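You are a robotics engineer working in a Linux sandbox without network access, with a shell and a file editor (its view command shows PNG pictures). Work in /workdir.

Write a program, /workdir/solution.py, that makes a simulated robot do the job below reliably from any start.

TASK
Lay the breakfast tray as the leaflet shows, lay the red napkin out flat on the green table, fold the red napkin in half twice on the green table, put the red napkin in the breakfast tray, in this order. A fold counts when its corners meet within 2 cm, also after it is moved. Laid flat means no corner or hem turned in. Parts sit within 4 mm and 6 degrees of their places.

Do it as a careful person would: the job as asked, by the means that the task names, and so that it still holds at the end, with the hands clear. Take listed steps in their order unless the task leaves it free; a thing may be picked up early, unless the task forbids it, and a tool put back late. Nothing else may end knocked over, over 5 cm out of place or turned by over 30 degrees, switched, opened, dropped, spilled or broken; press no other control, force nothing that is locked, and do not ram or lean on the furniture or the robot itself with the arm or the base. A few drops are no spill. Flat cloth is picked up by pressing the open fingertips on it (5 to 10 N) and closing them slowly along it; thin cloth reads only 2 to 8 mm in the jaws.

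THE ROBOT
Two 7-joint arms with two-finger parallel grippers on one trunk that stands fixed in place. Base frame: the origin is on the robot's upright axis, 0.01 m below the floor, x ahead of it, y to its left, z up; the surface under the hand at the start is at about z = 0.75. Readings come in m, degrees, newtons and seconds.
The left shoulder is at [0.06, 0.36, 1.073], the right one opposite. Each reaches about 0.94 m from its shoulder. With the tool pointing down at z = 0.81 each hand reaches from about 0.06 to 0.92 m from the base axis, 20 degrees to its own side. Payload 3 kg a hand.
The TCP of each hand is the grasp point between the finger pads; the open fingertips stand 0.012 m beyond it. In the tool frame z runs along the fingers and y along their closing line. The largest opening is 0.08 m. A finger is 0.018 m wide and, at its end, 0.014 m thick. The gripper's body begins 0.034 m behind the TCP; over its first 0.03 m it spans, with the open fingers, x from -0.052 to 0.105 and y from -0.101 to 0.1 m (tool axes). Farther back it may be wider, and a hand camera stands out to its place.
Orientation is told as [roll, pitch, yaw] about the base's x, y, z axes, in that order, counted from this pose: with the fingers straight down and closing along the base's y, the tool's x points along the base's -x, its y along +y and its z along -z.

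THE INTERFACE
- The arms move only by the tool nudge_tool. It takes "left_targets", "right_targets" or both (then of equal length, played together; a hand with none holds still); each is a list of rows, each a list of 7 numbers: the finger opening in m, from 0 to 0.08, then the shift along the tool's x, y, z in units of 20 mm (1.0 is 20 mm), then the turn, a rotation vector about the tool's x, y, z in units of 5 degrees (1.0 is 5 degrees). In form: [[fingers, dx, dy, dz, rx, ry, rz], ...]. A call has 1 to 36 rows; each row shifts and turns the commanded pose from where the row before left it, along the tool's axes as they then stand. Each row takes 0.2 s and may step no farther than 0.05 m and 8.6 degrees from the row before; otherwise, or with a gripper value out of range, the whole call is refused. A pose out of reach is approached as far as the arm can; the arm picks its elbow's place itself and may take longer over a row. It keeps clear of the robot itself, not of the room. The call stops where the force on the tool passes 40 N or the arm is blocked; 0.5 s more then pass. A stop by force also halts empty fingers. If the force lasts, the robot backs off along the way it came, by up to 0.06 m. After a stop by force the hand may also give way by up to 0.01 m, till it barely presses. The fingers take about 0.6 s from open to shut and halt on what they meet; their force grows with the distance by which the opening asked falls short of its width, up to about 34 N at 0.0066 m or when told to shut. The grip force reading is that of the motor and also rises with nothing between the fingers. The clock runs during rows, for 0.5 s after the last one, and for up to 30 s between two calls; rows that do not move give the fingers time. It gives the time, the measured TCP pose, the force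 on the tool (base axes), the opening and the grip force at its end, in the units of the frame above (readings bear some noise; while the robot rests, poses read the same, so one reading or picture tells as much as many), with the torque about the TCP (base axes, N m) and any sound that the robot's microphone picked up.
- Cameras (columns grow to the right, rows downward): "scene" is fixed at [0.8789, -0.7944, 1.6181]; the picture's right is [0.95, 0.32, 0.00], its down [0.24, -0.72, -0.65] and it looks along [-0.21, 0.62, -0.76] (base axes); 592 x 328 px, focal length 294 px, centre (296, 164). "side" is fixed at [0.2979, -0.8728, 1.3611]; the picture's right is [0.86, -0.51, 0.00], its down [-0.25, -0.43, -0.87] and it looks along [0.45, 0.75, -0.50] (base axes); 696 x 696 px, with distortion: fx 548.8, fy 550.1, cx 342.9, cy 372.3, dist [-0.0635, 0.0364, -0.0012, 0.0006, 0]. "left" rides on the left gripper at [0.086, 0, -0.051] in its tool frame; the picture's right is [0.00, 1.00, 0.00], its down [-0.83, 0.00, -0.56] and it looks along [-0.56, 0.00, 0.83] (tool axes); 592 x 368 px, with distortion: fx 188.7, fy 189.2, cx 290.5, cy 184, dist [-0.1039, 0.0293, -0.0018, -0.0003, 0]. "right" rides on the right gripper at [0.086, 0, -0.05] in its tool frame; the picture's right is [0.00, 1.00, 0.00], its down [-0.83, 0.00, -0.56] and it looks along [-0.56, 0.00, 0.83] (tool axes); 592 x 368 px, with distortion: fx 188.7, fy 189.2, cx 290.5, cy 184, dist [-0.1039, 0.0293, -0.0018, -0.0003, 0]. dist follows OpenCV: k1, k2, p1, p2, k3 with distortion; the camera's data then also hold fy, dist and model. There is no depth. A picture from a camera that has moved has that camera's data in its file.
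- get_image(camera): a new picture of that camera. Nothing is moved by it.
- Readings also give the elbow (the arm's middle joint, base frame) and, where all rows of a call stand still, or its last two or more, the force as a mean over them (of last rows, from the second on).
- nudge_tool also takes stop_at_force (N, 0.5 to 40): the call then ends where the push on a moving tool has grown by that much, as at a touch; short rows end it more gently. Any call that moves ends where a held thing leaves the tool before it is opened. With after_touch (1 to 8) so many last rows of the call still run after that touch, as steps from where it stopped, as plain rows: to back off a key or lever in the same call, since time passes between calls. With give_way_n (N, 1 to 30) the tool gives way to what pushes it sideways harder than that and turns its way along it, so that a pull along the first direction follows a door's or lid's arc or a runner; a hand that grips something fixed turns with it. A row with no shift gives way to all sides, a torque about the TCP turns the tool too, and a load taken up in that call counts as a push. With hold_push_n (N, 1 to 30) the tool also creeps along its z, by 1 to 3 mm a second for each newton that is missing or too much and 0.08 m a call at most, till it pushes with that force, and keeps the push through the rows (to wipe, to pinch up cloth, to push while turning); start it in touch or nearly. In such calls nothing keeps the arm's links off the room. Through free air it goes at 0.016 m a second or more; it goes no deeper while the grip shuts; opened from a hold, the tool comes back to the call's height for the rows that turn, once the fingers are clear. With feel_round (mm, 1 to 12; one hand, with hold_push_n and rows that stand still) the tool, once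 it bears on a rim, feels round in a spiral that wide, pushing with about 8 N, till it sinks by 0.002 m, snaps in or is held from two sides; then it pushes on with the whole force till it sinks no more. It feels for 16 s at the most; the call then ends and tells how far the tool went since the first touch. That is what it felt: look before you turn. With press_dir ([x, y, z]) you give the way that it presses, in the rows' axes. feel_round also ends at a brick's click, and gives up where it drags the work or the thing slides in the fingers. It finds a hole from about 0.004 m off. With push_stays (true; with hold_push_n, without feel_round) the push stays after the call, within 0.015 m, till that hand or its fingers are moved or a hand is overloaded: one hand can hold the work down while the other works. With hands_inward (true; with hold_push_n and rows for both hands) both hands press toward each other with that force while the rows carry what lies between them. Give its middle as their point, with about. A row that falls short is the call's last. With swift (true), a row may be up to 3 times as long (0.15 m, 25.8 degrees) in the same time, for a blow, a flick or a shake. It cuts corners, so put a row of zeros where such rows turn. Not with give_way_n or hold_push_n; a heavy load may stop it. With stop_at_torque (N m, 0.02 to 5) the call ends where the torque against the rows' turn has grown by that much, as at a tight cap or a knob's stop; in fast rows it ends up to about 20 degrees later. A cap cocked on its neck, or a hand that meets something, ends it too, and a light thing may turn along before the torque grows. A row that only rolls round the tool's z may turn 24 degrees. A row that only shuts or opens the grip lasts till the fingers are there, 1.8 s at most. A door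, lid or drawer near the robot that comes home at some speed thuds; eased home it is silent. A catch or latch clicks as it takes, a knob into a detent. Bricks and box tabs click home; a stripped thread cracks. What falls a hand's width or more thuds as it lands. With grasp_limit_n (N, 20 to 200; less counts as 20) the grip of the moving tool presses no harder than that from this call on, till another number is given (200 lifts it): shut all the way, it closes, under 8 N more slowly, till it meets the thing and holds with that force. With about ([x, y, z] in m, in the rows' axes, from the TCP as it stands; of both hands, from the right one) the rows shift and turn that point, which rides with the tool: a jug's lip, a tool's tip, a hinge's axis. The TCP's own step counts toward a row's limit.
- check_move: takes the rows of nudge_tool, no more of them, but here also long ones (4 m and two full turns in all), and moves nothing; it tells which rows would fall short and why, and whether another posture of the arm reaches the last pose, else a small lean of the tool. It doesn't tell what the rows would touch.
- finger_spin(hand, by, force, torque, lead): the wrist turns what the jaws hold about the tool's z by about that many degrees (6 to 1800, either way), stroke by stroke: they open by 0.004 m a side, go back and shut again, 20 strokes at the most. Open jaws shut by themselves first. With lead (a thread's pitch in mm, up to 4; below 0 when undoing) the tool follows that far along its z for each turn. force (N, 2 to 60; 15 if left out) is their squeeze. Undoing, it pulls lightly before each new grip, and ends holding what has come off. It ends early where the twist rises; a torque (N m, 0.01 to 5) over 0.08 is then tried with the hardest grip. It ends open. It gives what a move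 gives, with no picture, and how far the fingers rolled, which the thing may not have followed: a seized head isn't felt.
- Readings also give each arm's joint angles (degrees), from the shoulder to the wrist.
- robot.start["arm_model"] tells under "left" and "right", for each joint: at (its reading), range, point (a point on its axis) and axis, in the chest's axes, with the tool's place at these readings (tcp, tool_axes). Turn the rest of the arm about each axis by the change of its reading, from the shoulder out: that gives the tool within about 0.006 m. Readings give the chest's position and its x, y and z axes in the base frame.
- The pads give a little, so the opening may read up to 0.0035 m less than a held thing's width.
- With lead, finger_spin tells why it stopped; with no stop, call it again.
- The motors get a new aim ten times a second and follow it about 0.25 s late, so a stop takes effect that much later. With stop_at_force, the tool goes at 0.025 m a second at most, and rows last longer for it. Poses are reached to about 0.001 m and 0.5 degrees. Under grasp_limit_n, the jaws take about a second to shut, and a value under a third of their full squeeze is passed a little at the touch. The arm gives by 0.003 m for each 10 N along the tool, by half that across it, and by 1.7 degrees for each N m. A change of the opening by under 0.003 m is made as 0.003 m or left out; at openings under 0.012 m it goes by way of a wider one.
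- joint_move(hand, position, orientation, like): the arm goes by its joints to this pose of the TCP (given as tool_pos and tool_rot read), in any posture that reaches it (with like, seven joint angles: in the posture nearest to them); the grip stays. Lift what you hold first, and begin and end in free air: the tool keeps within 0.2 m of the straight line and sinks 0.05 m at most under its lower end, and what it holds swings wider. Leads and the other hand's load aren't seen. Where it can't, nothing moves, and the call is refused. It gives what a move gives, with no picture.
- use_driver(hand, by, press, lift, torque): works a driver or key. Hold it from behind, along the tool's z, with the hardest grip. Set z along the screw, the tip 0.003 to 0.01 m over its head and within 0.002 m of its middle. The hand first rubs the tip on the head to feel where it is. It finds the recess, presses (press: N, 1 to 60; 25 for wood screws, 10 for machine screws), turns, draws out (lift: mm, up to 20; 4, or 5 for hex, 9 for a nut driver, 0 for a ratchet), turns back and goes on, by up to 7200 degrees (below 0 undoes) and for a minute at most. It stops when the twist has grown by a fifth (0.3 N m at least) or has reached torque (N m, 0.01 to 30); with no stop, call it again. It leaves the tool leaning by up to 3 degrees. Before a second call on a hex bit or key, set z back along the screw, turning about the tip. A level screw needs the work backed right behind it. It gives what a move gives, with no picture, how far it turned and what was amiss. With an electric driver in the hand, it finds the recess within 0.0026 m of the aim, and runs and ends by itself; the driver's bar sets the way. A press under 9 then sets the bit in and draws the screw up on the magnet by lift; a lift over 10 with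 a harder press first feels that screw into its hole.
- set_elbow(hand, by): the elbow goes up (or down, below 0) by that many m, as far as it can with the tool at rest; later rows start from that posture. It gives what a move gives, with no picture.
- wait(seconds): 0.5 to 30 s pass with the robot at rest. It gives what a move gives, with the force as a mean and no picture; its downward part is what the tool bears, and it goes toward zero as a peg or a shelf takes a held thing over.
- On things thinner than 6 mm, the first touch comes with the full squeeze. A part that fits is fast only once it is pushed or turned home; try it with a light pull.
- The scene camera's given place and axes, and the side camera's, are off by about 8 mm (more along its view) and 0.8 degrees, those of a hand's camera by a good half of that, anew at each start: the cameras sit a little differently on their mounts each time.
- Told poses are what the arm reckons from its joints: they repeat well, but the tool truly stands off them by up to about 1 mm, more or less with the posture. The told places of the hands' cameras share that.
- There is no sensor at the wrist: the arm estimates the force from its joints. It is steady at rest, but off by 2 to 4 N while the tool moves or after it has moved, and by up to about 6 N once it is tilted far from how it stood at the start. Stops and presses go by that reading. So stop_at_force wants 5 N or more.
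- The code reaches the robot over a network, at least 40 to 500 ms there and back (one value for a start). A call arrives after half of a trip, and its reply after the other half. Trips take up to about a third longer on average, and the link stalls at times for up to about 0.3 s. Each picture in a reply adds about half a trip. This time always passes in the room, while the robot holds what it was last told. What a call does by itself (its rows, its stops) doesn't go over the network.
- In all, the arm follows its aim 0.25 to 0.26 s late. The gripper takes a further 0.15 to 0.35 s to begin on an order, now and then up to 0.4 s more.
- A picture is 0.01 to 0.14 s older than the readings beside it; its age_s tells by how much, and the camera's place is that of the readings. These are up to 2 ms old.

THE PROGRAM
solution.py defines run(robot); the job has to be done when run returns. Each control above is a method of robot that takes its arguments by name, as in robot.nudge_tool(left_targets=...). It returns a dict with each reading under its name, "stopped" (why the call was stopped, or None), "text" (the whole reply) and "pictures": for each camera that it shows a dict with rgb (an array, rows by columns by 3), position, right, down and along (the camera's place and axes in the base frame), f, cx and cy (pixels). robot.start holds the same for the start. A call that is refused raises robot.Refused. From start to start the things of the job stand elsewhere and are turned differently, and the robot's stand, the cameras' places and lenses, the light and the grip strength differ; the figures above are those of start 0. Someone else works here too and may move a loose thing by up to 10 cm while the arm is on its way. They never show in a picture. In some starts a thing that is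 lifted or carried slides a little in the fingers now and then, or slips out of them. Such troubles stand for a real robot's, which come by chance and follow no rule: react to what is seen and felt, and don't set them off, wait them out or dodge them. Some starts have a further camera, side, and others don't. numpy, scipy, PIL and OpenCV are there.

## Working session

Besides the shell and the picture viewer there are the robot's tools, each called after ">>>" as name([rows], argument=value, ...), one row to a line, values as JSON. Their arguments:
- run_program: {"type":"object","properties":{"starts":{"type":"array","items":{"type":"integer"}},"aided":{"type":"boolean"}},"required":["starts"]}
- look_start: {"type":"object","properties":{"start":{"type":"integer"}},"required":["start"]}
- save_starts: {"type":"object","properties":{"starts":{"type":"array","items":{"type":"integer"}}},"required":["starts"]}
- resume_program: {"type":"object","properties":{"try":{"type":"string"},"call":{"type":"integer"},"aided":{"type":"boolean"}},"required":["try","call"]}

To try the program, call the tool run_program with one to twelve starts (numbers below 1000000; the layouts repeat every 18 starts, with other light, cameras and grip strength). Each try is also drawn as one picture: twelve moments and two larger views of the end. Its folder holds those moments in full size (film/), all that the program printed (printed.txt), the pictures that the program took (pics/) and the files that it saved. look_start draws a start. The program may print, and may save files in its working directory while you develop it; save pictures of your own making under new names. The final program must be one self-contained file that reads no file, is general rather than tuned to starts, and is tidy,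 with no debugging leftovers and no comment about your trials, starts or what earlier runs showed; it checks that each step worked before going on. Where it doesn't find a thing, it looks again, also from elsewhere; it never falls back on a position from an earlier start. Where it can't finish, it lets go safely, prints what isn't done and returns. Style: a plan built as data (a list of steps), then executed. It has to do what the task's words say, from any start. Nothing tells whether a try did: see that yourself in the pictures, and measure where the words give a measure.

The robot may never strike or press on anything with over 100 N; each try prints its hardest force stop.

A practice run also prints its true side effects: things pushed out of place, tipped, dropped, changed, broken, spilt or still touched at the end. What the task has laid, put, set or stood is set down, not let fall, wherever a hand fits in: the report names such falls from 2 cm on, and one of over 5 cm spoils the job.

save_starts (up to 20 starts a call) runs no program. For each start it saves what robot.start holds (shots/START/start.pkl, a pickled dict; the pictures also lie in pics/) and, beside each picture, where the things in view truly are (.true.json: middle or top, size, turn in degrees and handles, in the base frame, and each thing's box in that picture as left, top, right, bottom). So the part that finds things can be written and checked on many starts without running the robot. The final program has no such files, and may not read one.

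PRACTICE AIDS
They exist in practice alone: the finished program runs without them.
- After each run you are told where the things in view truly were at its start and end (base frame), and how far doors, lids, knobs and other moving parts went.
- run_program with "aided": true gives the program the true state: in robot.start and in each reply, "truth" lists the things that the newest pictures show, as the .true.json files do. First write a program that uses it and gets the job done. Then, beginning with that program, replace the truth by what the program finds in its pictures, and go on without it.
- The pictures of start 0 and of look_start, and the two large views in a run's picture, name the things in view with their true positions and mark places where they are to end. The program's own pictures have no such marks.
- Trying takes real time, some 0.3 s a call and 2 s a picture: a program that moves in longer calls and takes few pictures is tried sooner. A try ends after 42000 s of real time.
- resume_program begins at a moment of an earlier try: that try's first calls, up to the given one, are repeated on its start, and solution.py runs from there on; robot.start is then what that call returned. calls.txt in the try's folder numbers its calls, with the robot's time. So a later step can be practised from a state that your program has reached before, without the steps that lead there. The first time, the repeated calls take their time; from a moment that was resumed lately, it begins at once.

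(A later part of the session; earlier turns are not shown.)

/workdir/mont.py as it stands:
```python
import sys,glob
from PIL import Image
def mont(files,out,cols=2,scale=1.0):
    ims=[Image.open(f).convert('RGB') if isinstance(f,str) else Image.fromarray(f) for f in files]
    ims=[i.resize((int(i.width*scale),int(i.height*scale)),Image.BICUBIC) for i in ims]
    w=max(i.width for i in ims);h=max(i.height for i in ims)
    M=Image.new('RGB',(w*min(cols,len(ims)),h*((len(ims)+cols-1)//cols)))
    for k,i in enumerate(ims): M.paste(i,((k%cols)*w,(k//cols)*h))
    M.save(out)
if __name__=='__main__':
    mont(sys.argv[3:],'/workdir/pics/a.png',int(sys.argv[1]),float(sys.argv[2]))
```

```bash
cd /workdir && cat src/60_bench* && cat dev/debug.py dev/cd.py dev/r4.py && cat build.sh
```

```text
# ---------------------------------------------------------------- the workplace

TALL, LOW, HEAP = 0.28, 0.02, 0.07
OVER_THINGS = 0.13
STANDPOINTS = [[(0.0, 0.0, 0.34), (0.09, 0.08, 0.34)],
               [(-0.06, -0.08, 0.3), (0.12, 0.0, 0.24)],
               [(-0.05, 0.14, 0.24), (0.12, 0.15, 0.24), (0.0, -0.12, 0.34)]]


class Bench:
    """The arms, and what is known of the table and of the things on it."""

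    def __init__(self, robot):
        self.robot, self.arms = robot, Arms(robot)
        self.table = self.table_half = self.tray = self.chart = self.heights = None
        self.views, self.parts, self.laid, self.tried = [], {}, set(), []
        self.napkin, self.creases, self.last_held, self.vain_lifts = None, np.zeros(2), [], 0

    @property
    def top(self):
        return self.table[2, 3]

    def get_bearings(self):
        """Find the table and the tray, and calibrate the hands' cameras."""
        arms = self.arms
        if min(arms.gap.values()) < OPEN:
            arms.jaws(dict.fromkeys(HANDS, OPEN))
        first = [arms.look(hand) for hand in HANDS]
        scene = View(self.robot.get_image(camera="scene")["pictures"]["scene"])
        self.table, self.table_half = find_table(first + [scene], 0.75)
        views = self.look_from_above()
        for pair in zip(first, views):
            calibrate_on_pads(pair)
        self.table, self.table_half = find_table(views, self.top)
        tray = find_tray(views, Chart(views, self.table, self.table_half - 0.02, 0.003))
        views += self.look_at_tray(tray)
        self.tray = calibrate_on_tray(views, tray)
        if support(views[2:], tray_outline, self.tray)[0] < 0.3:
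            raise Setback("the tray could not be measured")
        self.table, self.table_half = find_table(views[:2], self.tray[2, 3])
        self.map_table(views[:2])

    def look_from_above(self, ahead=0.0, aside=0.0, height=0.34):
        x, y = min(self.table[0, 3] - 0.08, 0.56) + ahead, self.table[1, 3] + 0.02 + aside
        self.travel({hand: pose([x - (hand == "right") * max(ahead, 0), y + 0.24 * SIDE[hand], self.top + height],
                                0, 20) for hand in HANDS})
        return [self.arms.look(hand) for hand in HANDS]

    def look_at_tray(self, tray):
        views = []
        for point, yaw, lean in (([0.05, 0, 0.15], 0, 15), ([0.06, 0.05, 0.13], 60, 0)):
            self.arms.go("right", pose(placed(tray, point), bearing(tray[:, 0]) + yaw, lean))
            views.append(self.arms.look("right"))
        return views

    def survey(self, standpoints):
        """Look over the whole table, measure the tray and chart what stands where."""
        views = [view for standpoint in standpoints for view in self.look_from_above(*standpoint)]
        if support(views, tray_border, self.tray)[0] < 0.4:
            tray = find_tray(views, Chart(views, self.table, self.table_half - 0.02, 0.003))
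            tray[2, 3] = self.top
            self.note_tray(tray)
        close = self.look_at_tray(self.tray)
        for view, part in product(close, self.laid):
            view.ignore(placed(self.parts[part], part.skin))
        _, tray = best_shift(close, tray_outline, self.tray, square_of_shifts(0.006, 0.001))
        self.note_tray(refined(close, tray_outline, tray, [0.003, 0.003, 0, 0, 0, 1], (4, 2)))
        self.map_table(views)

    def follow_tray(self, views):
        """Measure the tray anew by what shows of its border, in case it was nudged."""
        turned = [self.tray @ level_frame([0, 0, 0], turn) for turn in range(-9, 10, 3)]
        score, tray = max((best_shift(views, tray_border, tray, square_of_shifts(0.045, 0.003)) for tray in turned),
                          key=lambda result: result[0])
        if score < 0.25:
            raise Setback("the tray is not in view")
        self.note_tray(refined(views, tray_border, tray, [0.005, 0.005, 0, 0, 0, 2], (4, 2)))
        self.map_table(self.views)

    def note_tray(self, tray):
        for part in self.laid:
            self.parts[part] = tray @ inverse(self.tray) @ self.parts[part]
        self.tray = tray

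    def map_table(self, views):
        """Chart the table: how high the tray, the leaflet and other things stand on it."""
        self.views = views
        self.chart = chart = Chart(views, self.table, self.table_half - 0.012, 0.003)
        in_tray = placed(inverse(self.tray), chart.points)[..., :2]
        self.on_tray = (abs(in_tray) < TRAY_HALF + 0.004).all(-1)
        hollow = (abs(in_tray - TRAY_BED[:2]) < TRAY_BED_HALF).all(-1)
        hollow |= np.any([norm(in_tray - well[:2]) < 0.004 for well in WELLS], axis=0)
        self.ground = np.select([hollow, self.on_tray], [TRAY_FLOOR, TRAY_TOP])
        others = ndimage.binary_fill_holes(~chart.bare & ~chart.cloth & ~self.on_tray) & ~chart.cloth
        self.tall = others & (chart.distance_to(chart.opened(others, 0.05)) < 0.025)
        leaning = np.minimum(LOW + 3.2 * chart.cell * np.cumsum(self.tall, axis=0), TALL)
        low = chart.opened(others & chart.covered & (chart.distance_to(chart.cloth) > 0.025), 0.006)
        self.fixed = np.select([self.tall, low], [leaning, LOW], self.ground)
        self.note_heights()

    def note_heights(self, without=None):
        """Make the maps of what a hand must stay above: with a narrow and with a wide berth."""
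        heights = self.fixed.astype(np.float32)
        for part, where in sorted(self.parts.items(), key=lambda item: item[0] is not without):
            skin = placed(where, part.skin)
            apart = norm((self.chart.points - where[:3, 3])[..., :2]) - norm((skin - where[:3, 3])[:, :2]).max()
            if part is not without:
                heights[apart < 0] = skin[:, 2].max() - self.top
            elif skin[:, 2].min() < self.top + 0.003:
                heights[(apart < 0.03) & ~self.tall & ~self.on_tray] = 0
        self.heights = [cv2.dilate(heights, cv2.getStructuringElement(cv2.MORPH_ELLIPSE, (n, n))) for n in (3, 7, 13)]

    def clearance(self, points, berth=0):
        return (points[..., 2] - self.top - self.chart.read(self.heights[berth], points)).min()

    def room(self, hand, p):
        """By how much the pose is within reach, and the hand and its wrist clear of things and of the wall behind."""
        body = np.vstack([placed(tool_frame(p), HAND_BODY), placed(self.arms.wrist_frame(hand, p), UNDER_WRIST)])
        return min(self.arms.ease(hand, p), self.clearance(body, 1) - 0.008, self.before_wall(body).min())

    def before_wall(self, points):
        return self.table_half[0] - 0.005 - (points - self.table[:3, 3]) @ self.table[:3, 0]

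    def within_edges(self, points):
        return (self.table_half - abs(placed(inverse(self.table), points)[..., :2])).min(axis=-1)

    def reaching(self, hand, point, yaw):
        """The pose at this point with the fingers down, or leaning no more than it takes to have room there."""
        upright, outward = pose(point, yaw), self.arms.outward(hand, point)
        if self.room(hand, upright) > 0.004:
            return upright
        poses = [pose(point, yaw, lean) for lean in sorted(range(-18, 25, 3), key=abs)]
        if point[2] > self.top + 0.09 and norm(outward) > 0.5:
            poses += [tipped(upright, outward, tilt) for tilt in range(3, 61, 3)]
        return max(poses, key=lambda p: min(self.room(hand, p), 0.006))

    def times_tried(self, p):
        """How often fingers have stood about like this of late, to no avail."""
        return sum(norm(q[:2] - p[:2]) < 0.025 and abs(wrapped(q[5] - p[5], 0, 180)) < 25 for q in self.tried)

    def aloft(self, hand, p, height):
        """The pose raised to at least this height, and moved in or out as far as the arm needs there."""
        up, outward = at_height(p, max(p[2], self.top + height)), np.r_[unit(self.arms.outward(hand, p)), 0, 0, 0]
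        return max((up + by * outward for by in (0, 0.02, -0.02, 0.04, -0.04)),
                   key=lambda q: min(self.arms.ease(hand, q), 0.005))

    def route(self, hand, goal, height):
        """Up, across and down to the goal, in a bow toward the robot if something tall is in the way."""
        start, goal = self.arms.aim[hand], self.arms.unwound(hand, goal)
        up, over = (self.aloft(hand, p, height) for p in (start, goal))
        for bow in (0.0, 0.06, 0.12, 0.2):
            back = np.r_[-bow * self.table[:3, 0], 0, 0, 0]
            way = [up, 0.8 * up + 0.2 * over + back, 0.2 * up + 0.8 * over + back, over]
            passed = np.vstack([np.linspace(a, b, 8)[1:] for a, b in zip(way, way[1:])])[2:-3]
            if self.heights is None or min(self.clearance(placed(tool_frame(p), HAND_BODY), 1) for p in passed) > 0:
                break
        return way + [goal]

    def travel(self, goals, height=OVER_THINGS, speed=0.24):
        self.arms.move({hand: self.route(hand, goal, height) for hand, goal in goals.items()}, speed)

    def parked(self, hand):
        return pose([0.36, min(0.54 * SIDE[hand], max(self.table[1, 3] + 0.6, 0.36)), self.top + 0.34])

    def send(self, hand, goal, **options):
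        """Bring one hand to the goal and the other one out of its way."""
        idle = other(hand)
        if norm(self.arms.aim[idle][:2] - goal[:2]) < 0.3:
            self.travel({idle: self.parked(idle)})
        self.travel({hand: goal, idle: self.parked(idle)}, **options)



# ======== development only ========
import pickle, time, traceback
np.set_printoptions(precision=4, suppress=True, linewidth=200)
TRUE = dict(zip(PARTS, ['blue juice glass', 'white egg cup', 'small honey jar', 'salt shaker', 'white egg']))
JOINTS = []
class Spy:
    me = None
    def __init__(s, robot):
        s.r = robot; s.start = robot.start; s.Refused = robot.Refused; s.n = 0; s.t = 0; s.truth = {}; Spy.me = s; s.last = None; s.pics = {}; s.f = open('log.txt', 'w'); s.t0 = time.time()
    def __getattr__(s, name):
        def call(**kw):
            r = getattr(s.r, name)(**kw); s.n += 1
            if 'time_s' in r: s.t = r['time_s']; s.last = r; JOINTS.append((s.n, {k: r[k] for k in r if k.endswith(('angles', 'elbow', 'tool_pos', 'tool_rot', '_force', 'gap'))}))
            for t in r.get('truth') or []: s.truth[t['name'] + ('_top' if 'top' in t else '')] = t
            ex = [l for l in r['text'].split('\n') if not l.startswith(('left_', 'right_', 'chest', 'time_s', 'left joints', 'right joints', 'taken', 'stops so far', 'hardest press')) and 'as much as was asked' not in l]
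            if ex and name != 'check_move': log('  !', name, str(ex)[:260])
            if name == 'check_move': s.checked = r['text']
            if name == 'get_image':
                c = kw['camera']; s.pics[s.n] = dict({k: v for k, v in r['pictures'][c].items() if k != 'rgb'}, cam=c, truth=dict(s.truth), read={k: v for k, v in (s.last or {}).items() if k not in ('text', 'truth', 'pictures')})
            return r
        return call
def log(*a):
    __import__('builtins').print(f'[{Spy.me.n} {Spy.me.t:.0f}s]', *a, file=Spy.me.f, flush=True)
def true_frame(part):
    t = Spy.me.truth.get(TRUE[part])
    return None if t is None else level_frame(t['centre'], t['yaw'] - 90, t['tilt'])
def fr(f): return None if f is None else f'{(f[:3, 3] * 1e3).round(1)} tilt {angle_between(f[:3, 2], UP):.1f}@{bearing(f[:, 2]):.0f}'
def trace(name, after=None, before=None, owner=None):
    fn = getattr(owner, name) if owner else globals()[name]
    def w(*a, **k):
        if before: log(name, '>', before(*a, **k))
        try: r = fn(*a, **k)
        except Setback as e:
            if not getattr(e, 'seen', 0): log('SETBACK in', name, e); e.seen = 1
            raise
        if after: log(name, after(r, *a, **k))
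        return r
    setattr(owner, name, w) if owner else globals().__setitem__(name, w)
def true_held(b, hand, part):
    t = true_frame(part)
    return None if t is None else inverse(tool_frame(b.arms.measured(hand))) @ t
trace('locate', lambda r, b, p: (p.name, [q.name[:5] for q in b.parts], fr(b.parts[p]), fr(true_frame(p))))
trace('uncover', lambda r, b, p: p.name)
trace('make_room', lambda r, b, p: p.name)
trace('plan_transfer', lambda r, b, p, g: r and (r.hand, round(float(r.cost), 1), r.take.round(3).tolist(), r.give.round(3).tolist(), 'direct' if r.goal is g else 'relay'))
trace('pick_up', lambda r, b, h, p, t: (fr(r), fr(true_held(b, h, p)), b.arms.opening(h)))
trace('check_hold', lambda r, b, h, p, held, v: ('same' if r is held else 'SLID ' + fr(r), fr(true_held(b, h, p)), b.arms.opening(h)))
trace('touch', lambda r, a, h, g, *x: (r, ((a.measured(h) - g)[:3] * 1e3).round(1).tolist(), a.force(h).tolist()), owner=Arms)
trace('seen_in_seat', lambda r, b, p, pl, h: ('goal', fr(seat(b, p, pl)), 'seen', fr(r), 'true', fr(true_frame(p))))
trace('lay_part')
BENCH = []
_init = Bench.__init__
def _keep(self, robot): _init(self, robot); BENCH.append(self)
Bench.__init__ = _keep
def spied(fn):
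    def run(robot):
        spy = Spy(robot)
        try: fn(spy)
        except Exception as e: type(e).__name__ == 'TimeUp' or log(traceback.format_exc()) or __import__('builtins').print(traceback.format_exc()[-200:])
        finally:
            b = BENCH[-1]
            log('END real', round(time.time() - spy.t0))
            pickle.dump(dict(joints=JOINTS, pics=spy.pics, mount={h: (m.told, m.error) for h, m in b.arms.mount.items()}, table=b.table, half=b.table_half, tray=b.tray), open('data.pkl', 'wb'))
    return run
import os
def tp(b, x, y, z=0.0): return placed(b.table, [x, y, z])
def intab(b, p): return (placed(inverse(b.table), p) * 1e3).round().astype(int).tolist()
def own(): return np.array(Spy.me.truth['red napkin']['own_corners'])
def face(): o = own(); return '+' if np.cross(o[1] - o[0], o[2] - o[1])[2] > 0 else '-'
def nap(b):
    t = Spy.me.truth.get('red napkin')
    return t and (intab(b, t['own_corners']), t['lies_open'], round((t['top_z'] - b.top) * 1e3))
def gaps(b): return [round(b.arms.opening(h) * 1e3, 1) for h in HANDS]
def hands(b): return [(h[0], intab(b, b.arms.measured(h)[:3]), round(b.arms.opening(h) * 1e3, 1), b.arms.force(h).round().tolist()) for h in HANDS]
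def snap(b, cam='scene'):
    b.robot.get_image(camera=cam); log('snap', nap(b), hands(b))
_sheet = Sheet.__init__
def _sheet2(self, b, views, *a):
    _sheet(self, b, views, *a)
    c = self.chart; im = c.rgb.astype(np.uint8).copy()
    def cell(p): return tuple(int(q) for q in np.round(c.cells(p))[::-1])
    for p in self.edge[::3]: cv2.circle(im, cell(p), 0, (255, 255, 0), -1)
    for q in self.corners: cv2.circle(im, cell(q.point), 5 + int(6 * q.squareness), (0, 255, 255), 1)
    if 'red napkin' in Spy.me.truth:
        for p, col in zip(own(), [(255, 255, 255), (0, 0, 255), (0, 0, 0), (255, 0, 255)]): cv2.circle(im, cell(p), 3, col, -1)
    b.pic = (im, cell, Spy.me.n); save_top(b)
    q = self.quadrangle(0); log('sheet', (q.sides * 1e3).round().astype(int), round(q.stray * 1e3), nap(b))
def save_top(b):
    im = b.pic[0][15:325, 30:][::-1, ::-1].copy()
    cv2.putText(im, f'{b.pic[2]}', (44, 34), 0, 0.6, (255, 255, 255), 1)
    cv2.imwrite(f'top_{b.pic[2]:04d}.png', im[..., ::-1])
Sheet.__init__ = _sheet2
def restored(robot, src):
    b = Bench(robot); D = pickle.load(open(f'/workdir/runs/{src}/data.pkl', 'rb'))
    for h in HANDS: b.arms.mount[h].error = D['mount'][h][1]
    b.table, b.table_half, b.tray = D['table'], D['half'], D['tray']
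    return b
def rel():
    if 'red napkin' not in Spy.me.truth: return None
    o = own(); return (norm(o[:, None] - o) * 1e3).round().astype(int)[np.triu_indices(4, 1)].tolist()
def inlift(l):
    if 'red napkin' not in Spy.me.truth: return None
    return (placed(inverse(level_frame([*l.place[:2], l.bench.top], l.place[3])), own()) * 1e3).round().astype(int).tolist()
def shot(b, cam):
    im = np.array(b.robot.get_image(camera=cam)['pictures'][cam]['rgb'], np.uint8)
    im = cv2.resize(im, (500, 500))[120:420, 100:460] if cam == 'side' else im[20:320, 110:470] if cam == 'scene' else cv2.resize(im[:340, 86:494], (360, 300))
    cv2.imwrite(f'shot_{Spy.me.n:04d}.png', im[..., ::-1])
def swivel(b):
    out = []
    for h in HANDS:
        s = b.arms.shoulder[h]; d = b.arms.measured(h)[:3] - s
        out.append(int(SIDE[h] * (np.array(b.arms.state[h + '_elbow']) - s) @ heading(bearing(d) + 90) * 100))
    return out
_take = Lift.take
def _take2(l, *a):
    b = l.bench; n0 = len(b.tried)
    ok = False
    try: _take(l, *a); ok = True
    finally:
        for h, p in l.pinches.items():
            miss = not ok and any(q is p.pose for q in b.tried[n0:])
            log('PINCH', h[0], 'gap', p.gap, 'MISS' if miss else round(b.arms.opening(h) * 1e3, 1), intab(b, p.pose[:3])[:2], 'yaw', round(p.pose[5]), 'lean', round(p.pose[4]), 'sw', swivel(b)[h == 'right'])
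            if hasattr(b, 'pic'): cv2.line(b.pic[0], *[b.pic[1](p.pose[:3] + k * p.gap / 2 * heading(p.pose[5] + 90)) for k in (1, -1)], (0, 0, 0) if miss else (255, 255, 255), 2)
        if hasattr(b, 'pic'): save_top(b)
Lift.take = _take2
trace('stretch', lambda r, l: round(l.span(), 3), owner=Lift)
trace('lay', lambda r, l, lane, d, *a: (intab(l.bench, lane[:3])[:2], round(lane[3]), 'run%d' % round(1e3 * (d.run - d.length)), gaps(l.bench), inlift(l)), owner=Lift)
trace('let_go_of_hem', lambda r, l, *a: inlift(l), owner=Lift)
trace('push_over', lambda r, l: inlift(l), owner=Lift)
_cf = Arms.can_follow
def _cf2(a, paths):
    r = _cf(a, paths)
    if not r: log('CANNOT', getattr(Spy.me, 'checked', '')[:330].replace('\n', ' '))
    return r
Arms.can_follow = _cf2
trace('packet_frame', lambda r, b, s: ('PACKET', rel()))
trace('free_hands')
def print(*a): log('PRINT', *a)
def retrace():
    PLAN[:] = [s._replace(action=globals().get(s.action.__name__, s.action)) for s in PLAN]
def closeup(b, h, pt, yaw, z=.05):
    b.arms.gap[h] = OPEN
    b.travel({h: pose(at_height(pt, b.top + z) + .02 * heading(yaw), yaw)}, .08); shot(b, h)
class TimeUp(Exception): pass
def time_limit(seconds):
    look = globals()['look_at_napkin']
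    def limited(b):
        s = look(b)
        if Spy.me.t > seconds or os.path.exists('/workdir/dev/STOP'): raise TimeUp
        return s
    globals()['look_at_napkin'] = limited
def inframe(f): return (placed(inverse(f), own()) * 1e3).round().astype(int).tolist()
import random, resource
chance = random.SystemRandom().random
def zoom(b, cam):
    im = np.array(b.robot.get_image(camera=cam)['pictures'][cam]['rgb'], np.float32)[70:330, 134:446]
    im = 255 * np.clip(im / np.percentile(im, 99), 0, 1) ** .7
    cv2.imwrite(f'shot_{Spy.me.n:04d}.png', cv2.resize(im, (360, 300), interpolation=cv2.INTER_CUBIC).clip(0, 255).astype(np.uint8)[..., ::-1])
MODE = []
_take3 = Lift.take
def _take4(l, *a):
    if MODE: log('F0', inlift(l))
    _take3(l, *a)
    if MODE: log('F1', inlift(l), gaps(l.bench))
Lift.take = _take4
def probe(b, h, pt, yaw, push=5, base=0):
    a = b.arms; a.gap[h] = 0.0
    p = pose(at_height(pt, b.top + FINGERTIP + base), yaw)
    b.travel({h: raised(p, .02)}, .03); a.follow({h: [raised(p, .007)]}, .025)
    a.jaws({h: 0.0}, 1, 9, {h: 0}, hold_push_n=push)
    z, f = a.measured(h)[2] - p[2], a.force(h)[2]
    a.follow({h: [raised(p, .02)]}, .08)
    return round(float(z * 1e3), 1)
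def probes(b, sheet, second, base=0):
    q = sheet.quadrangle(b.creases[0]); r0 = rel()
    ks = [int((q.corners @ sum(map(heading, b.creases))).argmin())] if second else [1, 2]
    for i in ks:
        k = q.corners[i]; d = unit(unit(q.corners[i - 1] - k) + unit(q.corners[(i + 1) % 4] - k))
        opts = [(h, Pinch(pose(at_height(k, b.top + FINGERTIP + base), wrapped(bearing(d), MIDDLE_YAW[h], 180)), 0.0, 0)) for h in HANDS]
        h, pin = min(opts, key=lambda o: abs(norm(b.arms.outward(o[0], k)) - .56) + (b.room(o[0], o[1].pose) < 0))
        if b.room(h, pin.pose) < 0: log('NOPROBE'); continue
        Lift(b, {h: pin}, 0).get_ready(ELBOW_OUT); b.arms.gap[h] = 0.0; b.send(h, raised(pin.pose, .05))
        out = [probe(b, h, k + s * d, pin.pose[5], base=base) for s in (.07, .024, .014, .006)]
        log('PROBE', 1 + second, out, [x[:2] for x in inframe(level_frame(k, bearing(d))) if abs(x[0]) + abs(x[1]) < 150], r0, rel())
        b.arms.follow({h: [b.aloft(h, b.arms.aim[h], .3)]}, .24)
def kshot(b):
    k = own().mean(axis=0); c = np.array(Spy.me.truth['red napkin']['centre']); yaw = bearing(c - k)
    for y in (yaw, yaw + 180):
        for h in ('right', 'left'):
            p = pose(at_height(k, b.top + .06) + .02 * heading(y), y)
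            if abs(wrapped(y - MIDDLE_YAW[h])) < 105 and b.room(h, p) > 0:
                b.arms.gap[h] = OPEN; b.send(h, p); zoom(b, h); log('KSHOT', 'in' if y > yaw else 'out', rel())
                b.arms.follow({h: [b.aloft(h, b.arms.aim[h], .3)]}, .24); break
_fold = fold_napkin
def fold_napkin(b, fold):
    MODE[:] = ['A']; second = fold.width < NAPKIN
    log('FOLD', 1 + second, fold.gap, 'A')
    try: _fold(b, fold)
    finally: log('FOLDED', rel()); MODE[:] = []
    probes(b, LAST[0], second)
    if second: kshot(b)
LAST = []
_look = look_at_napkin
def look_at_napkin(b): LAST[:] = [_look(b)]; return LAST[0]
_put = put_napkin_in_tray
def put_napkin_in_tray(b):
    _put(b); log('CYCLE', rel()); log('RSS', resource.getrusage(0).ru_maxrss // 1000); raise Undone('again')
trace('slide_packet', lambda r, b, p, *g: (inframe(g[-1]), rel()))
trace('draw_over_rim', lambda r, b, s, g: (inframe(g), rel()))
trace('pull_taut', lambda r, b, e, l: (r, round(1e3 * l), rel()))
trace('hang_by_one_corner', before=lambda b, s: '')
trace('spread_napkin', lambda r, b: ('FLAT', nap(b)))
_hang = hang_by_two_corners
def hang_by_two_corners(b, l, lane, drape, taut):
    calm = taut and chance() > .35
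    log('HANG2', 'calm' if calm else 'taut' if taut else 'slack', round(lane[3])); _hang(b, l, lane, drape, calm)
LIMIT = 1800
time_limit(LIMIT); retrace()
_fh = free_hands
def free_hands(b):
    _fh(b)
    if Spy.me.t > LIMIT + 50 or os.path.exists('/workdir/dev/STOP'): raise TimeUp
run = spied(run)
#!/bin/sh
# build.sh [extra dev files]: concatenates src/*.py (+ dev files) into solution.py
cd /workdir && cat src/*.py "$@" > solution.py && cat src/*.py dev/debug.py > lib.py && python3 -m py_compile solution.py
```

```bash
cd /workdir; cat t22.py; cat sq.py; cat tops.py; nproc; free -m
```

```text
"""t22.py RUN lo hi [first|last] [skip]: the state after each lay (first look / last look) with true openness in lo..hi"""
import sys,glob,re,ast,numpy as np,cv2
from PIL import Image
from mont import mont
lo,hi=map(float,sys.argv[2:4]); which=sys.argv[4]; ims=[]
for d in sorted(glob.glob(f'runs/{sys.argv[1]}*')):
    seq=[]; kind=''
    def flush(tag):
        global seq
        if seq and kind and lo<=seq[-1][2]<=hi:
            for n,o,op in {'first':seq[:1],'last':seq[-1:],'both':[seq[0],seq[-1]]}[which]:
                a=np.array(Image.open(f'{d}/top_{n:04d}.png'))[15:,40:400].copy()
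                face='+' if np.cross(o[1]-o[0],o[2]-o[1])[2]>0 else '-'
                cv2.putText(a,f'{d[14:]} {face} {kind} {op} p{len(seq)-1} {tag}',(80,288),0,.7,(255,255,255),2); ims.append(a)
        seq=[]
    for l in open(d+'/log.txt'):
        if '] sheet' in l and '[[' in l:
            m=re.search(r'sheet \[(.*?)\] (\d+) (\(.*\))',l); o,op,_=ast.literal_eval(m.group(3)); seq.append((int(l.split()[0][1:]),np.array(o),op))
        elif 'HANG2' in l: flush(''); w=l.split(); kind=w[3][0].upper()+('v' if int(w[4])>90 else '^')
        elif 'FOLD 1' in l: flush('OK'); kind=''
        elif 'hang_by_one' in l: flush(''); kind='one'
        elif 'MISS' in l: kind=''
    flush('')
k=int(sys.argv[5]) if len(sys.argv)>5 else 0
print(len(ims)); mont(ims[k:k+36],'pics/a.png',6,.85)
"""sequence of napkin actions per start: sq.py RUN"""
import re,glob,sys
for f in sorted(glob.glob(f'runs/{sys.argv[1]}_start*/log.txt'),key=lambda s:int(s.split('start')[1].split('/')[0])):
    out=[]; want=False; last=''
    for l in open(f):
        m=re.match(r'\[(\d+) (\d+)s\] (.*)',l)
        if not m: continue
        n,t,x=m.groups()
        if x.startswith('HANG2'): w=x.split(); out.append(f'{n}'+w[1][0].upper()+('v' if int(w[2])>90 else '^'))
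        elif x.startswith('PINCH') and 'MISS' in x: out.append('x'+x[6])
        elif x.startswith('lay '):
            want=True
            if re.search(r'(79|80)\.\d',x): out.append('one')
        elif x.startswith('sheet') and want: out.append('='+x.split(']],')[1].split(',')[0].strip()[1:]); want=False
        elif x.startswith('FOLD '): w=x.split(); out.append(f'| {n}F{w[1]}'+(f'p{w[3]}' if w[1]=='2' else '')); last=w[1]
        elif x.startswith('FOLDED'): r=sorted(eval(x[7:])); out.append(str(r[:2] if last=='1' else r[-1:]).replace(' ',''))
        elif x.startswith('CYCLE'): out.append(f'DONE{max(eval(x[6:]))}@{t}')
        elif x.startswith('PRINT') and 'napkin' in x.split(':')[0] and not any(k in x for k in('did not catch','again','nowhere')) or 'askew' in x and 'PRINT' in x or 'ready' in x and 'PRINT' in x: out.append('<'+' '.join(x.split()[-2:])[:14]+'>')
    print(f.split('start')[1].split('/')[0]+':',' '.join(out).replace(' =','='))
import sys,glob,os
from PIL import Image
from mont import mont
import numpy as np
# tops.py PATTERN cols scale [from [to]] : one row (or more) per run
d=sys.argv[1]; cols=int(sys.argv[2]); sc=float(sys.argv[3]); sl=slice(*[int(a) for a in sys.argv[4:]],*([None] if len(sys.argv)<6 else []))
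ims=[]
for dd in sorted(glob.glob(f'runs/{d}'),key=lambda x:int(x.split('start')[1])):
    row=[np.array(Image.open(f))[15:,40:400] for f in sorted(glob.glob(dd+'/top_*.png'))[sl]]
    ims+=row+[np.zeros((295,360,3),np.uint8)]*(-len(row)%cols)
mont(ims,'pics/a.png',cols,sc)
2
               total        used        free      shared  buff/cache   available
Mem:            3984         400        3561          13         278        3583
Swap:              0           0           0
```

```bash
cd /workdir && cat src/70_parts*
```

```text
# ---------------------------------------------------------------- laying the tray

# A grasp is a way to have a part in the fingers: the hand's lean against the part's axis,
# where along that axis the fingers grip, and how far short of it they stay.
Grasp = namedtuple("Grasp", "slant along short")
Hold = namedtuple("Hold", "cost pose")
Transfer = namedtuple("Transfer", "cost hand take give goal")
SLANTS = range(-140, 160, 5)
EGG_IN_CUP = 0.038
HOVER = 0.075
SLACK, SNUG, SHALLOW = 0.02, 0.009, 0.009
LIKELY = 0.2


def is_upright(where):
    return where[2, 2] > 0.7


def grasps(part, slants=SLANTS, makeshifts=False):
    """Grasps near the part's top; the makeshifts, for a part that lies badly, are near its foot or shallow."""
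    grips = product((part.grip, -part.grip), (0, SHALLOW)) if makeshifts else [(part.grip, 0)]
    return [Grasp(slant, *grip) for grip, slant in product(grips, slants)]


def places_to_search(bench, on_tray_too):
    """Patches of ground round whatever looks neither like the table, the napkin nor the tray."""
    chart = bench.chart
    things = chart.closest["foreign"] & (chart.distance_to(bench.tall | bench.on_tray) > 0.008)
    if on_tray_too:
        things |= bench.on_tray & ~chart.closest["wood"] & ~chart.closest["red"]
    free = np.all([norm((chart.points - bench.parts[part][:3, 3])[..., :2]) > 0.034 for part in bench.laid], axis=0)
    ground = chart.points + UP * bench.ground[..., None]
    places = [ground[free & (chart.distance_to(patch) < 0.018)] for patch in patches(chart.opened(things, 0.007))]
    return [spots for spots in places if len(spots)][:12]


def note_parts(bench, found):
    """Take up the parts just found. Any other one counts as still there unless its place is bare or taken."""
    for part, where in list(bench.parts.items()):
        taken = any(norm(its_frame[:2, 3] - where[:2, 3]) < 0.03 for its_frame in found.values())
        if part not in bench.laid and (taken or bench.chart.read(bench.chart.bare, where[:3, 3])):
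            del bench.parts[part]
    bench.parts.update(found)


def locate(bench, part):
    """Find the part: from further standpoints, lying down and on the tray if need be."""
    loose = [p for p in PARTS if p not in bench.laid]
    for standpoints, least in zip(STANDPOINTS, (0.29, 0.25, LIKELY)):
        bench.survey(standpoints)
        for anywhere in (False, True):
            found = find_parts(bench.views, places_to_search(bench, anywhere), loose, least, anywhere)
            note_parts(bench, found)
            if part in found and (anywhere or len(found) == len(loose)):
                return
    raise Setback(f"the {part.name} is nowhere to be seen")


def is_covered(bench, part):
    """Whether the napkin hides some of the part from every side."""
    colours = [view.colours(placed(bench.parts[part], 0.8 * part.skin)) for view in bench.views]
    return min((c["red"].mean() for c in colours if c["seen"].mean() > 0.9), default=0) > 0.04


def hold_cost(bench, hand, part, where, p, slack):
    """How awkward it is to have the part in the fingers in this pose; infinite if it can't be done."""
    ease = min(bench.arms.ease(hand, p), bench.arms.ease(hand, raised(p, HOVER)))
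    if ease < 0 or bench.clearance(placed(bench.arms.wrist_frame(hand, p), UNDER_WRIST)) < 0:
        return np.inf
    tool, chart = tool_frame(p), bench.chart
    body = placed(tool, HAND_BODY) - 0.004 * UP
    tips = placed(tool, np.vstack([finger_points(2 * part.radius + s) for s in (0, slack)]))
    whole = np.vstack([body, tips])
    if bench.clearance(whole) < 0.0005 or placed(inverse(tool) @ where, part.skin)[:, 2].min() < -PALM:
        return np.inf
    return (sum(bench.clearance(whole, berth) < 0.0005 for berth in (1, 2))
            + 2 * (bench.clearance(placed(tool, LINE_OF_SIGHT)) < 0)
            + 100 * max(0.006 - bench.clearance(body), 0) + 30 * max(0.03 - ease, 0)
            + 6 * chart.read(chart.cloth, tips).mean() ** 0.5
            + 2 * (chart.read(chart.cloth, body) * (body[:, 2] < bench.top + HEAP)).mean() ** 0.5
            + abs(p[4]) / 25 + abs(p[5] - MIDDLE_YAW[hand] / 2) / 300 + 2 * bench.times_tried(p))


def holds(bench, hand, part, where, choice, slack):
    """For each grasp of the choice, the best pose in which the hand fits round the part in this frame."""
    if is_upright(where):
        sides = [(yaw, 0.0) for yaw in bearing(bench.tray[:, 0]) + np.arange(0, 360, 15)]
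    else:
        sides = [(bearing(where[:, 2]), part.lying[0]), (bearing(where[:, 2]) + 180, -part.lying[0])]
    best = {}
    for (yaw, tilt), grasp in product(sides, choice):
        if -50 <= grasp.slant + tilt <= 65:
            p = bench.arms.unwound(hand, pose(placed(where, grasp.along * UP), yaw, grasp.slant + tilt))
            p[:3] = placed(tool_frame(p), -grasp.short * UP)
            cost = hold_cost(bench, hand, part, where, p, slack) + 2 * (grasp.along < 0) + 3 * (grasp.short > 0)
            if cost < (best[grasp].cost if grasp in best else np.inf):
                best[grasp] = Hold(cost, p)
    return best


def cheapest(hand, takes, gives, goal):
    return min((Transfer(takes[grasp].cost + gives[grasp].cost, hand, takes[grasp].pose, gives[grasp].pose, goal)
                for grasp in takes if grasp in gives), key=lambda transfer: transfer.cost, default=None)


def free_spots(bench, part):
    """Bare places on the table that both hands reach, the roomiest first."""
    chart = bench.chart
    taken = np.pad(((bench.heights[0] > 0) | chart.cloth)[1:-1, 1:-1], 1, constant_values=True)
    room, points = chart.distance_to(taken)[::6, ::6], chart.points[::6, ::6]
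    roomy = room > part.radius + 0.015
    merits = [min(r, 0.09, *(2 * bench.arms.ease(hand, pose(p + UP * 0.04)) for hand in HANDS))
              - 0.02 * norm(p - bench.tray[:3, 3]) for r, p in zip(room[roomy], points[roomy])]
    spots = []
    for p in points[roomy][np.argsort(merits)[::-1]]:
        if all(norm(p - q) > 0.05 for q in spots):
            spots.append(p)
    return spots[:10]


def relays(bench, part, takes, stops, finals):
    """Transfers to those of the stops from which the part can be brought on into one of the final holds."""
    for stop in stops:
        onward = [cheapest(hand, holds(bench, hand, part, stop, finals[hand], SLACK), finals[hand], None)
                  for hand in HANDS]
        for hand in HANDS if any(onward) else ():
            choice = sorted(takes[hand], key=lambda grasp: takes[hand][grasp].cost)
            if is_upright(stop) == is_upright(bench.parts[part]):
                choice = choice[:4]
            first = cheapest(hand, takes[hand], holds(bench, hand, part, stop, choice, SLACK), stop)
            if first:
                yield first._replace(cost=first.cost + min(t.cost for t in onward if t) + 1)


def plan_transfer(bench, part, goal):
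    """The next move of the part: to the goal, else to a spot from which it can be taken on; or None."""
    bench.note_heights(without=part)
    where = bench.parts[part]
    takes, finals = ({hand: holds(bench, hand, part, *wanted) for hand in HANDS}
                     for wanted in ((where, grasps(part, makeshifts=not is_upright(where)), SLACK),
                                    (goal, grasps(part, SLANTS if part is EGG else [0]), SNUG)))
    options = list(filter(None, (cheapest(hand, takes[hand], finals[hand], goal) for hand in HANDS)))
    if any(takes.values()) and not any(option.cost < (9 if part is EGG else 4) for option in options):
        spots = free_spots(bench, part)
        standing = [on_surface(part, spot) for spot in spots]
        lying = [on_surface(part, spot, direction) for spot in spots for direction in range(0, 360, 30)]
        options += relays(bench, part, takes, lying if part is EGG else standing, finals)
        if standing and not options:
            stood_up = {hand: holds(bench, hand, part, standing[0], grasps(part), SLACK) for hand in HANDS}
            options += relays(bench, part, takes, lying, stood_up)
    return min(options, key=lambda transfer: transfer.cost, default=None)


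def close_in(bench, hand, part, take):
    """Hover over the part till it is seen to stay where it is expected; gives the pose to take it in."""
    arms = bench.arms
    planned = bench.parts[part]
    arms.gap[hand] = 2 * part.radius + SLACK
    bench.send(hand, raised(take, HOVER))
    for looks in range(4):
        view, before = arms.look(hand), bench.parts[part]
        _, where = best_shift([view], part.outline, before, square_of_shifts(0.015, 0.001))
        where = refined([view], part.outline, where, [0.004, 0.004, 0, 0, 0, 0 if is_upright(where) else 20], (3, 2, 2))
        if likeness([view], part, where) < LIKELY or norm(where[:3, 3] - planned[:3, 3]) > 0.014:
            raise Setback(f"the {part.name} is no longer where it was")
        bench.parts[part] = where
        if looks and norm(where[:3, 3] - before[:3, 3]) < 0.002:
            turn = 0 if is_upright(where) else wrapped(bearing(where[:, 2]) - bearing(planned[:, 2]))
            return carried(take, level_frame(where[:3, 3], turn) @ level_frame(-planned[:3, 3]))
    raise Setback(f"the {part.name} does not keep still")


def pick_up(bench, hand, part, take):
    """Grip the part; gives its frame in the tool's."""
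    arms = bench.arms
    bench.tried.append(take)
    take = close_in(bench, hand, part, take)
    where = bench.parts[part]
    along = placed(inverse(where), take[:3])[2]
    arms.go(hand, at_height(take, placed(where, part.skin)[:, 2].max() + FINGERTIP + 0.006))
    if arms.touch(hand, take, 9, 0.025):
        raise Setback(f"the hand met something on its way down to the {part.name}")
    if abs(arms.shut(hand) - part.width_at(along) + 0.001) > 0.005:
        raise Setback(f"the fingers did not close on the {part.name}")
    bench.tried = []
    view = arms.look(hand)
    across = view.tool[:3, 1]
    where = shifted(where, np.r_[across * ((view.tool[:3, 3] - placed(where, along * UP)) @ across), 0, 0, 0])
    _, where = best_shift([view], part.outline, where, square_of_shifts(0.005, 0.0005))
    where = refined([view], part.outline, where, [0.002, 0.002, 0, 0, 0, 0 if is_upright(where) else 2])
    return inverse(view.tool) @ where


def check_hold(bench, hand, part, held, view):
    """The part's frame in the tool's, measured anew if it has slid in the fingers."""
    if bench.arms.opening(hand) < 0.015:
        raise Setback(f"the {part.name} slipped out of the fingers")
    tool = view.tool
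    slides = square_of_shifts(0.012, 0.001)[:, [0, 2, 1]] @ tool[:3, :3].T
    _, where = best_shift([view], part.outline, tool @ held, slides)
    where = refined([view], part.outline, where, [0.003] * 3 + [0 if part is EGG else 4] * 3, (6, 4, 2))
    gain = support([view], part.outline, where)[0] - support([view], part.outline, tool @ held)[0]
    return inverse(tool) @ where if gain > 0.15 else held


def pose_to_put(near, held, goal):
    """The tool pose closest to near that has the held part on the goal's axis, at its place."""
    axis = (tool_frame(near) @ held)[:3, 2]
    turn = unit(np.cross(axis, goal[:3, 2])) * angle_between(axis, goal[:3, 2])
    rotation = shifted(tool_frame(near), np.r_[0, 0, 0, turn])[:3, :3]
    return tool_pose(frame(rotation, goal[:3, 3] - rotation @ held[:3, 3]))


def carry(bench, transfer, part, above):
    """Lift the gripped part and bring it to that far above its goal."""
    arms, hand, height = bench.arms, transfer.hand, 0.1 + part.height / 2 + part.grip
    bench.parts.pop(part, None)
    arms.go(hand, bench.aloft(hand, arms.aim[hand], height), speed=0.08)
    bench.travel({hand: raised(transfer.give, above)}, height, 0.2)


def let_go(bench, hand, part):
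    arms = bench.arms
    arms.jaws({hand: 2 * part.radius + SNUG}, rows=3)
    arms.go(hand, raised(arms.aim[hand], HOVER), speed=0.08)


def set_aside(bench, transfer, part, held):
    """Set the held part down on the table."""
    arms, hand = bench.arms, transfer.hand
    carry(bench, transfer, part, 0.03)
    give = pose_to_put(transfer.give, check_hold(bench, hand, part, held, arms.look(hand)), transfer.goal)
    arms.go(hand, raised(give, 0.006), speed=0.08)
    arms.touch(hand, raised(give, -0.006), 5, 0.008)
    let_go(bench, hand, part)
    bench.parts[part] = transfer.goal


def seat(bench, part, place):
    """The frame that the part is to have: in the well of that number, or in that other part."""
    if isinstance(place, Part):
        return level_frame(bench.parts[place][:3, 3] + UP * EGG_IN_CUP)
    return on_surface(part, placed(bench.tray, [*WELLS[place][:2], TRAY_FLOOR]))


def seat_depth(part):
    return (CUP.height + EGG.height) / 2 - EGG_IN_CUP if part is EGG else TRAY_TOP - TRAY_FLOOR


def check_tray(bench, view, part, where):
    """Make sure that the tray has not been moved, by what shows of it past this part and the laid ones."""
    for screen, its_frame in [(part, where)] + [(p, bench.parts[p]) for p in bench.laid]:
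        view.ignore(placed(its_frame, screen.skin))
    on_edges, shown = view.support(tray_outline, bench.tray, square_of_shifts(0.002, 0.001))
    if shown.min() > 0.15 and on_edges.max() < 0.33 * shown.min():
        raise Setback("the tray is no longer where it was")


def insert(bench, transfer, part, held, place):
    """Lower the held part into its place, feeling round a little if it lands on the rim."""
    arms, hand = bench.arms, transfer.hand
    depth = seat_depth(part)
    carry(bench, transfer, part, depth + 0.025)
    nudges = [np.zeros(3)] + [r * heading(a) for r in (0.0017, 0.0035) for a in range(0, 360, 60)]
    for tries, nudge in enumerate(nudges):
        if tries % 3 == 0:
            view = arms.look(hand)
            held = check_hold(bench, hand, part, held, view)
            check_tray(bench, view, part, view.tool @ held)
        give = pose_to_put(transfer.give, held, seat(bench, part, place)) + np.r_[nudge, 0, 0, 0]
        arms.go(hand, at_height(give, arms.aim[hand][2]), raised(give, depth + 0.004), speed=0.05)
        arms.touch(hand, raised(give, -0.006), 6, 0.01)
        if arms.measured(hand)[2] < give[2] + 0.006:
            return let_go(bench, hand, part)
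        arms.go(hand, raised(give, depth + 0.012), speed=0.05)
    raise Setback(f"the {part.name} does not go into its place")


def seen_in_seat(bench, part, place, hand):
    """The frame in which the part shows in its place. An egg may sit askew, so it is viewed from the side."""
    arms = bench.arms
    views, top = [arms.look(hand)], part.sunk(seat_depth(part))
    goal = seat(bench, part, place)
    for yaw in (0, 80) if part is EGG else ():
        yaw += bearing(bench.tray[:, 0])
        arms.go(hand, pose(goal[:3, 3] + 0.07 * UP - 0.015 * heading(yaw), yaw, -20))
        views.append(arms.look(hand))
    _, where = best_shift(views, top.outline, goal, square_of_shifts(0.008, 0.001))
    spread = [0.003, 0.003, 0.003, 10, 10, 0] if part is EGG else [0.003, 0.003, 0, 0, 0, 0]
    where = refined(views, top.outline, where, spread, (5, 3, 2))
    if likeness(views, top, where) < LIKELY or norm(where[:2, 3] - goal[:2, 3]) > (0.008 if part is EGG else 0.004):
        raise Setback(f"the {part.name} does not sit in its place")
    return where


def make_room(bench, part):
    """Set the nearest loose neighbour of the part aside."""
    distances = {p: norm(where[:3, 3] - bench.parts[part][:3, 3]) for p, where in bench.parts.items()}
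    for neighbour in sorted(set(bench.parts) - bench.laid - {part}, key=distances.get):
        for spot in free_spots(bench, neighbour)[:3] if distances[neighbour] < 0.16 else ():
            transfer = plan_transfer(bench, neighbour, on_surface(neighbour, spot, 0 if neighbour is EGG else None))
            if transfer:
                return set_aside(bench, transfer, neighbour, pick_up(bench, transfer.hand, neighbour, transfer.take))
    raise Setback(f"no hand can take the {part.name} where it is")


def lay_part(bench, part, place):
    """Put the part in its place on the tray, by way of a spot on the table if need be."""
    locate(bench, part)
    if is_covered(bench, part):
        uncover(bench, part)
        locate(bench, part)
    for _ in range(6):
        origin, goal = bench.parts[part], seat(bench, part, place)
        transfer = plan_transfer(bench, part, goal)
        if not transfer:
            make_room(bench, part)
            continue
        held = pick_up(bench, transfer.hand, part, transfer.take)
        try:
            if transfer.goal is not goal:
                set_aside(bench, transfer, part, held)
                continue
            insert(bench, transfer, part, held, place)
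            bench.parts[part] = seen_in_seat(bench, part, place, transfer.hand)
        except Setback:
            bench.arms.rest(1.5)
            if bench.arms.shut(transfer.hand) > 0.015:
                set_aside(bench, transfer._replace(give=transfer.take, goal=origin), part, held)
            raise
        if angle_between(bench.parts[part][:3, 2], UP) < 4:
            return bench.laid.add(part)
    raise Setback(f"the {part.name} does not sit straight")
```

```bash
cd /workdir && grep -h "END real" runs/074_start*/log.txt; sed -n 420,500p runs/074_start43/calls.txt | cut -c1-110
```

```text
[906 1808s] END real 3447
[964 1820s] END real 2567
[664 1448s] END real 1762
[617 1372s] END real 1604
[770 1804s] END real 2864
[827 1829s] END real 2824
[890 1815s] END real 2821
[847 1811s] END real 3220
[931 1828s] END real 2798
420 759.7 s nudge_tool
421 760.9 s wait
422 761.1 s check_move
423 763.3 s nudge_tool
424 765.3 s wait
425 770.3 s nudge_tool
426 771.5 s nudge_tool
427 772.2 s nudge_tool
428 774.3 s nudge_tool
429 777.9 s nudge_tool
430 780.0 s nudge_tool
431 781.4 s nudge_tool
432 785.5 s nudge_tool
433 785.6 s get_image
434 785.7 s get_image
435 788.8 s nudge_tool
436 788.9 s check_move
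437 793.0 s nudge_tool
438 795.0 s nudge_tool
439 800.0 s nudge_tool
440 801.5 s nudge_tool
441 805.6 s nudge_tool
442 807.0 s nudge_tool
443 808.2 s wait
444 812.4 s nudge_tool
445 813.1 s nudge_tool
446 814.5 s nudge_tool
447 815.7 s wait
448 815.9 s check_move
449 818.8 s nudge_tool
450 820.8 s wait
451 826.8 s nudge_tool
452 828.1 s nudge_tool
453 829.2 s nudge_tool
454 832.1 s nudge_tool
455 835.7 s nudge_tool
456 837.8 s nudge_tool
457 839.2 s nudge_tool
458 844.1 s nudge_tool
459 844.1 s get_image
460 844.2 s get_image
461 847.8 s nudge_tool
462 848.0 s check_move
463 851.9 s nudge_tool
464 854.2 s nudge_tool
465 859.0 s nudge_tool
466 860.0 s nudge_tool
467 864.1 s nudge_tool
468 865.5 s nudge_tool
469 866.7 s wait
470 869.7 s nudge_tool
471 870.5 s nudge_tool
472 872.7 s nudge_tool
473 874.0 s wait
474 874.2 s check_move
475 877.0 s nudge_tool
476 879.0 s wait
477 883.4 s nudge_tool
478 884.7 s nudge_tool
479 885.7 s nudge_tool
480 892.0 s nudge_tool
481 895.5 s nudge_tool
482 898.2 s nudge_tool
483 899.6 s nudge_tool
484 903.8 s nudge_tool
485 903.8 s get_image
486 903.9 s get_image
487 904.8 s nudge_tool
488 906.8 s joint_move
489 909.3 s joint_move
490 909.3 s check_move
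491 915.1 s nudge_tool
492 917.2 s nudge_tool
493 919.0 s nudge_tool
494 920.3 s nudge_tool
495 921.8 s nudge_tool
496 924.7 s nudge_tool
497 924.8 s get_image
498 924.8 s get_image
499 925.8 s nudge_tool
500 926.8 s joint_move
```

```bash
cd /workdir && python3 sq.py 074; python3 t22.py 074 0.86 1.1 last
```

```text
36: 236S^ xr 257S^ xl 278S^=.58 308Cv xr 329S^ <measured one> one=.3 370S^=.44 401S^=.41 430S^ xr 451S^=.23 480S^=.22 509S^=.82 535S^=.44 568Sv xl 591Sv=.47 621S^=.4 648Sv xr 669Sv=.49 698S^=.44 724Cv xr 745Sv=.77 xl one=.43 809S^=.45 835Sv=.75 860S^ xr 881S^=.96
43: one=.22 226Sv=.48 256Sv xr 277S^=.97 | 313F1=.52 [1,6] | 373F2pA=.39 [282] <is askew> 410Sv=.73 436S^=.74 462Tv=.98 521Cv=.96 575Cv=.98 640S^ xr 685Tv=.97 755S^ xr <measured one> 835S^=.94 904Cv=.97 946Cv=.95
46: one=.38 221Sv=.58 248S^=.93 279Cv=.96 343Cv=.97 408C^=.97 463Tv=.91 513C^ <lie flat>=.97 | 582F1 [3,19] <fell short> | 606F1 [3,19] <fell short> | 609F1 [3,19] <fell short> | 612F1 [3,19] <fell short> | 615F1 [3,19] <fell short> | 618F1 [3,19] <fell short> | 621F1 [3,19] <fell short> | 624F1 [3,19] <fell short> | 627F1 [3,19] <fell short> | 630F1 [3,19] <fell short> | 633F1 [3,19] <fell short> | 636F1 [3,19] <fell short> | 639F1 [3,19] <fell short> | 642F1 [3,19] <fell short> | 645F1 [3,19] <fell short> | 648F1 [3,19] <fell short> | 651F1 [3,19] <fell short> | 654F1 [3,19] <fell short> | 657F1 [3,19] <fell short> | 660F1 [3,19] <fell short>
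47: 
48: one=.29 238Sv=.39 268Sv=.49 298S^=.59 324Cv=.95 367T^=.8 393Sv=.84 420C^ <lie flat>=.83 449S^=.78 479Sv xr 500Sv xl 521S^=.92 547Tv=.92 586C^=.94 650Cv=.94 671C^=.84 692C^=.85 712Sv=.78 738S^ <lie flat>=.49
49: one=.31 248S^=.69 275Cv=.98 319T^=.99 369Cv=.93 389Cv=.94 451C^=.99 | 469F1=.52 [3,16] | 532F2pA=.35 [225] <is askew> 570Sv=.45 597S^ xr 618Sv xr 639S^ xl 660S^ xr 681S^=.61 707Sv xl 728Sv=.53 one=.32 771S^=.45 800S^=.36
50: 232S^=.48 261Sv=.75 287S^ xr 309S^=.69 338Sv=.8 364S^=.8 390Sv xr 411Sv=.78 437S^=.81 463S^=.72 489Sv=.91 562C^ xr | 615F1=.51 [19,41] | 656F2pA=.33 [166] <is askew> 693S^=.63 719Sv=.94 758C^=.97 | 797F1=.51 [2,5] | 838F2pA=.27 [8]
51: one=.28 234S^=.28 263S^=.32 294Sv=.68 320S^=.81 347Sv=.81 373S^=.78 399Sv xr 420S^=.84 459S^=.83 485Sv=.69 513S^=.74 540Sv=.73 566S^=.76 591Sv=.73 617S^ <lie flat>=.95 | 672F1=.52 [5,12] | 713F2pA=.31 [139] <is askew> one=.39 771S^=.73 797Sv=.75 823S^=.88
53: one=.37 275S^=.5 304Sv=.48 334S^=.43 363Sv=.47 390S^ xl 411S^=.89 438Cv=.96 492Cv=.94 535Cv=.97 568C^=.83 588Sv=.79 614S^=.9 641Cv <lie flat>=.92 682S^ xl 703S^=.88 729Tv=.96 800Cv=.91 821S^ xl 865Tv=.98 913C^=.89
40
```

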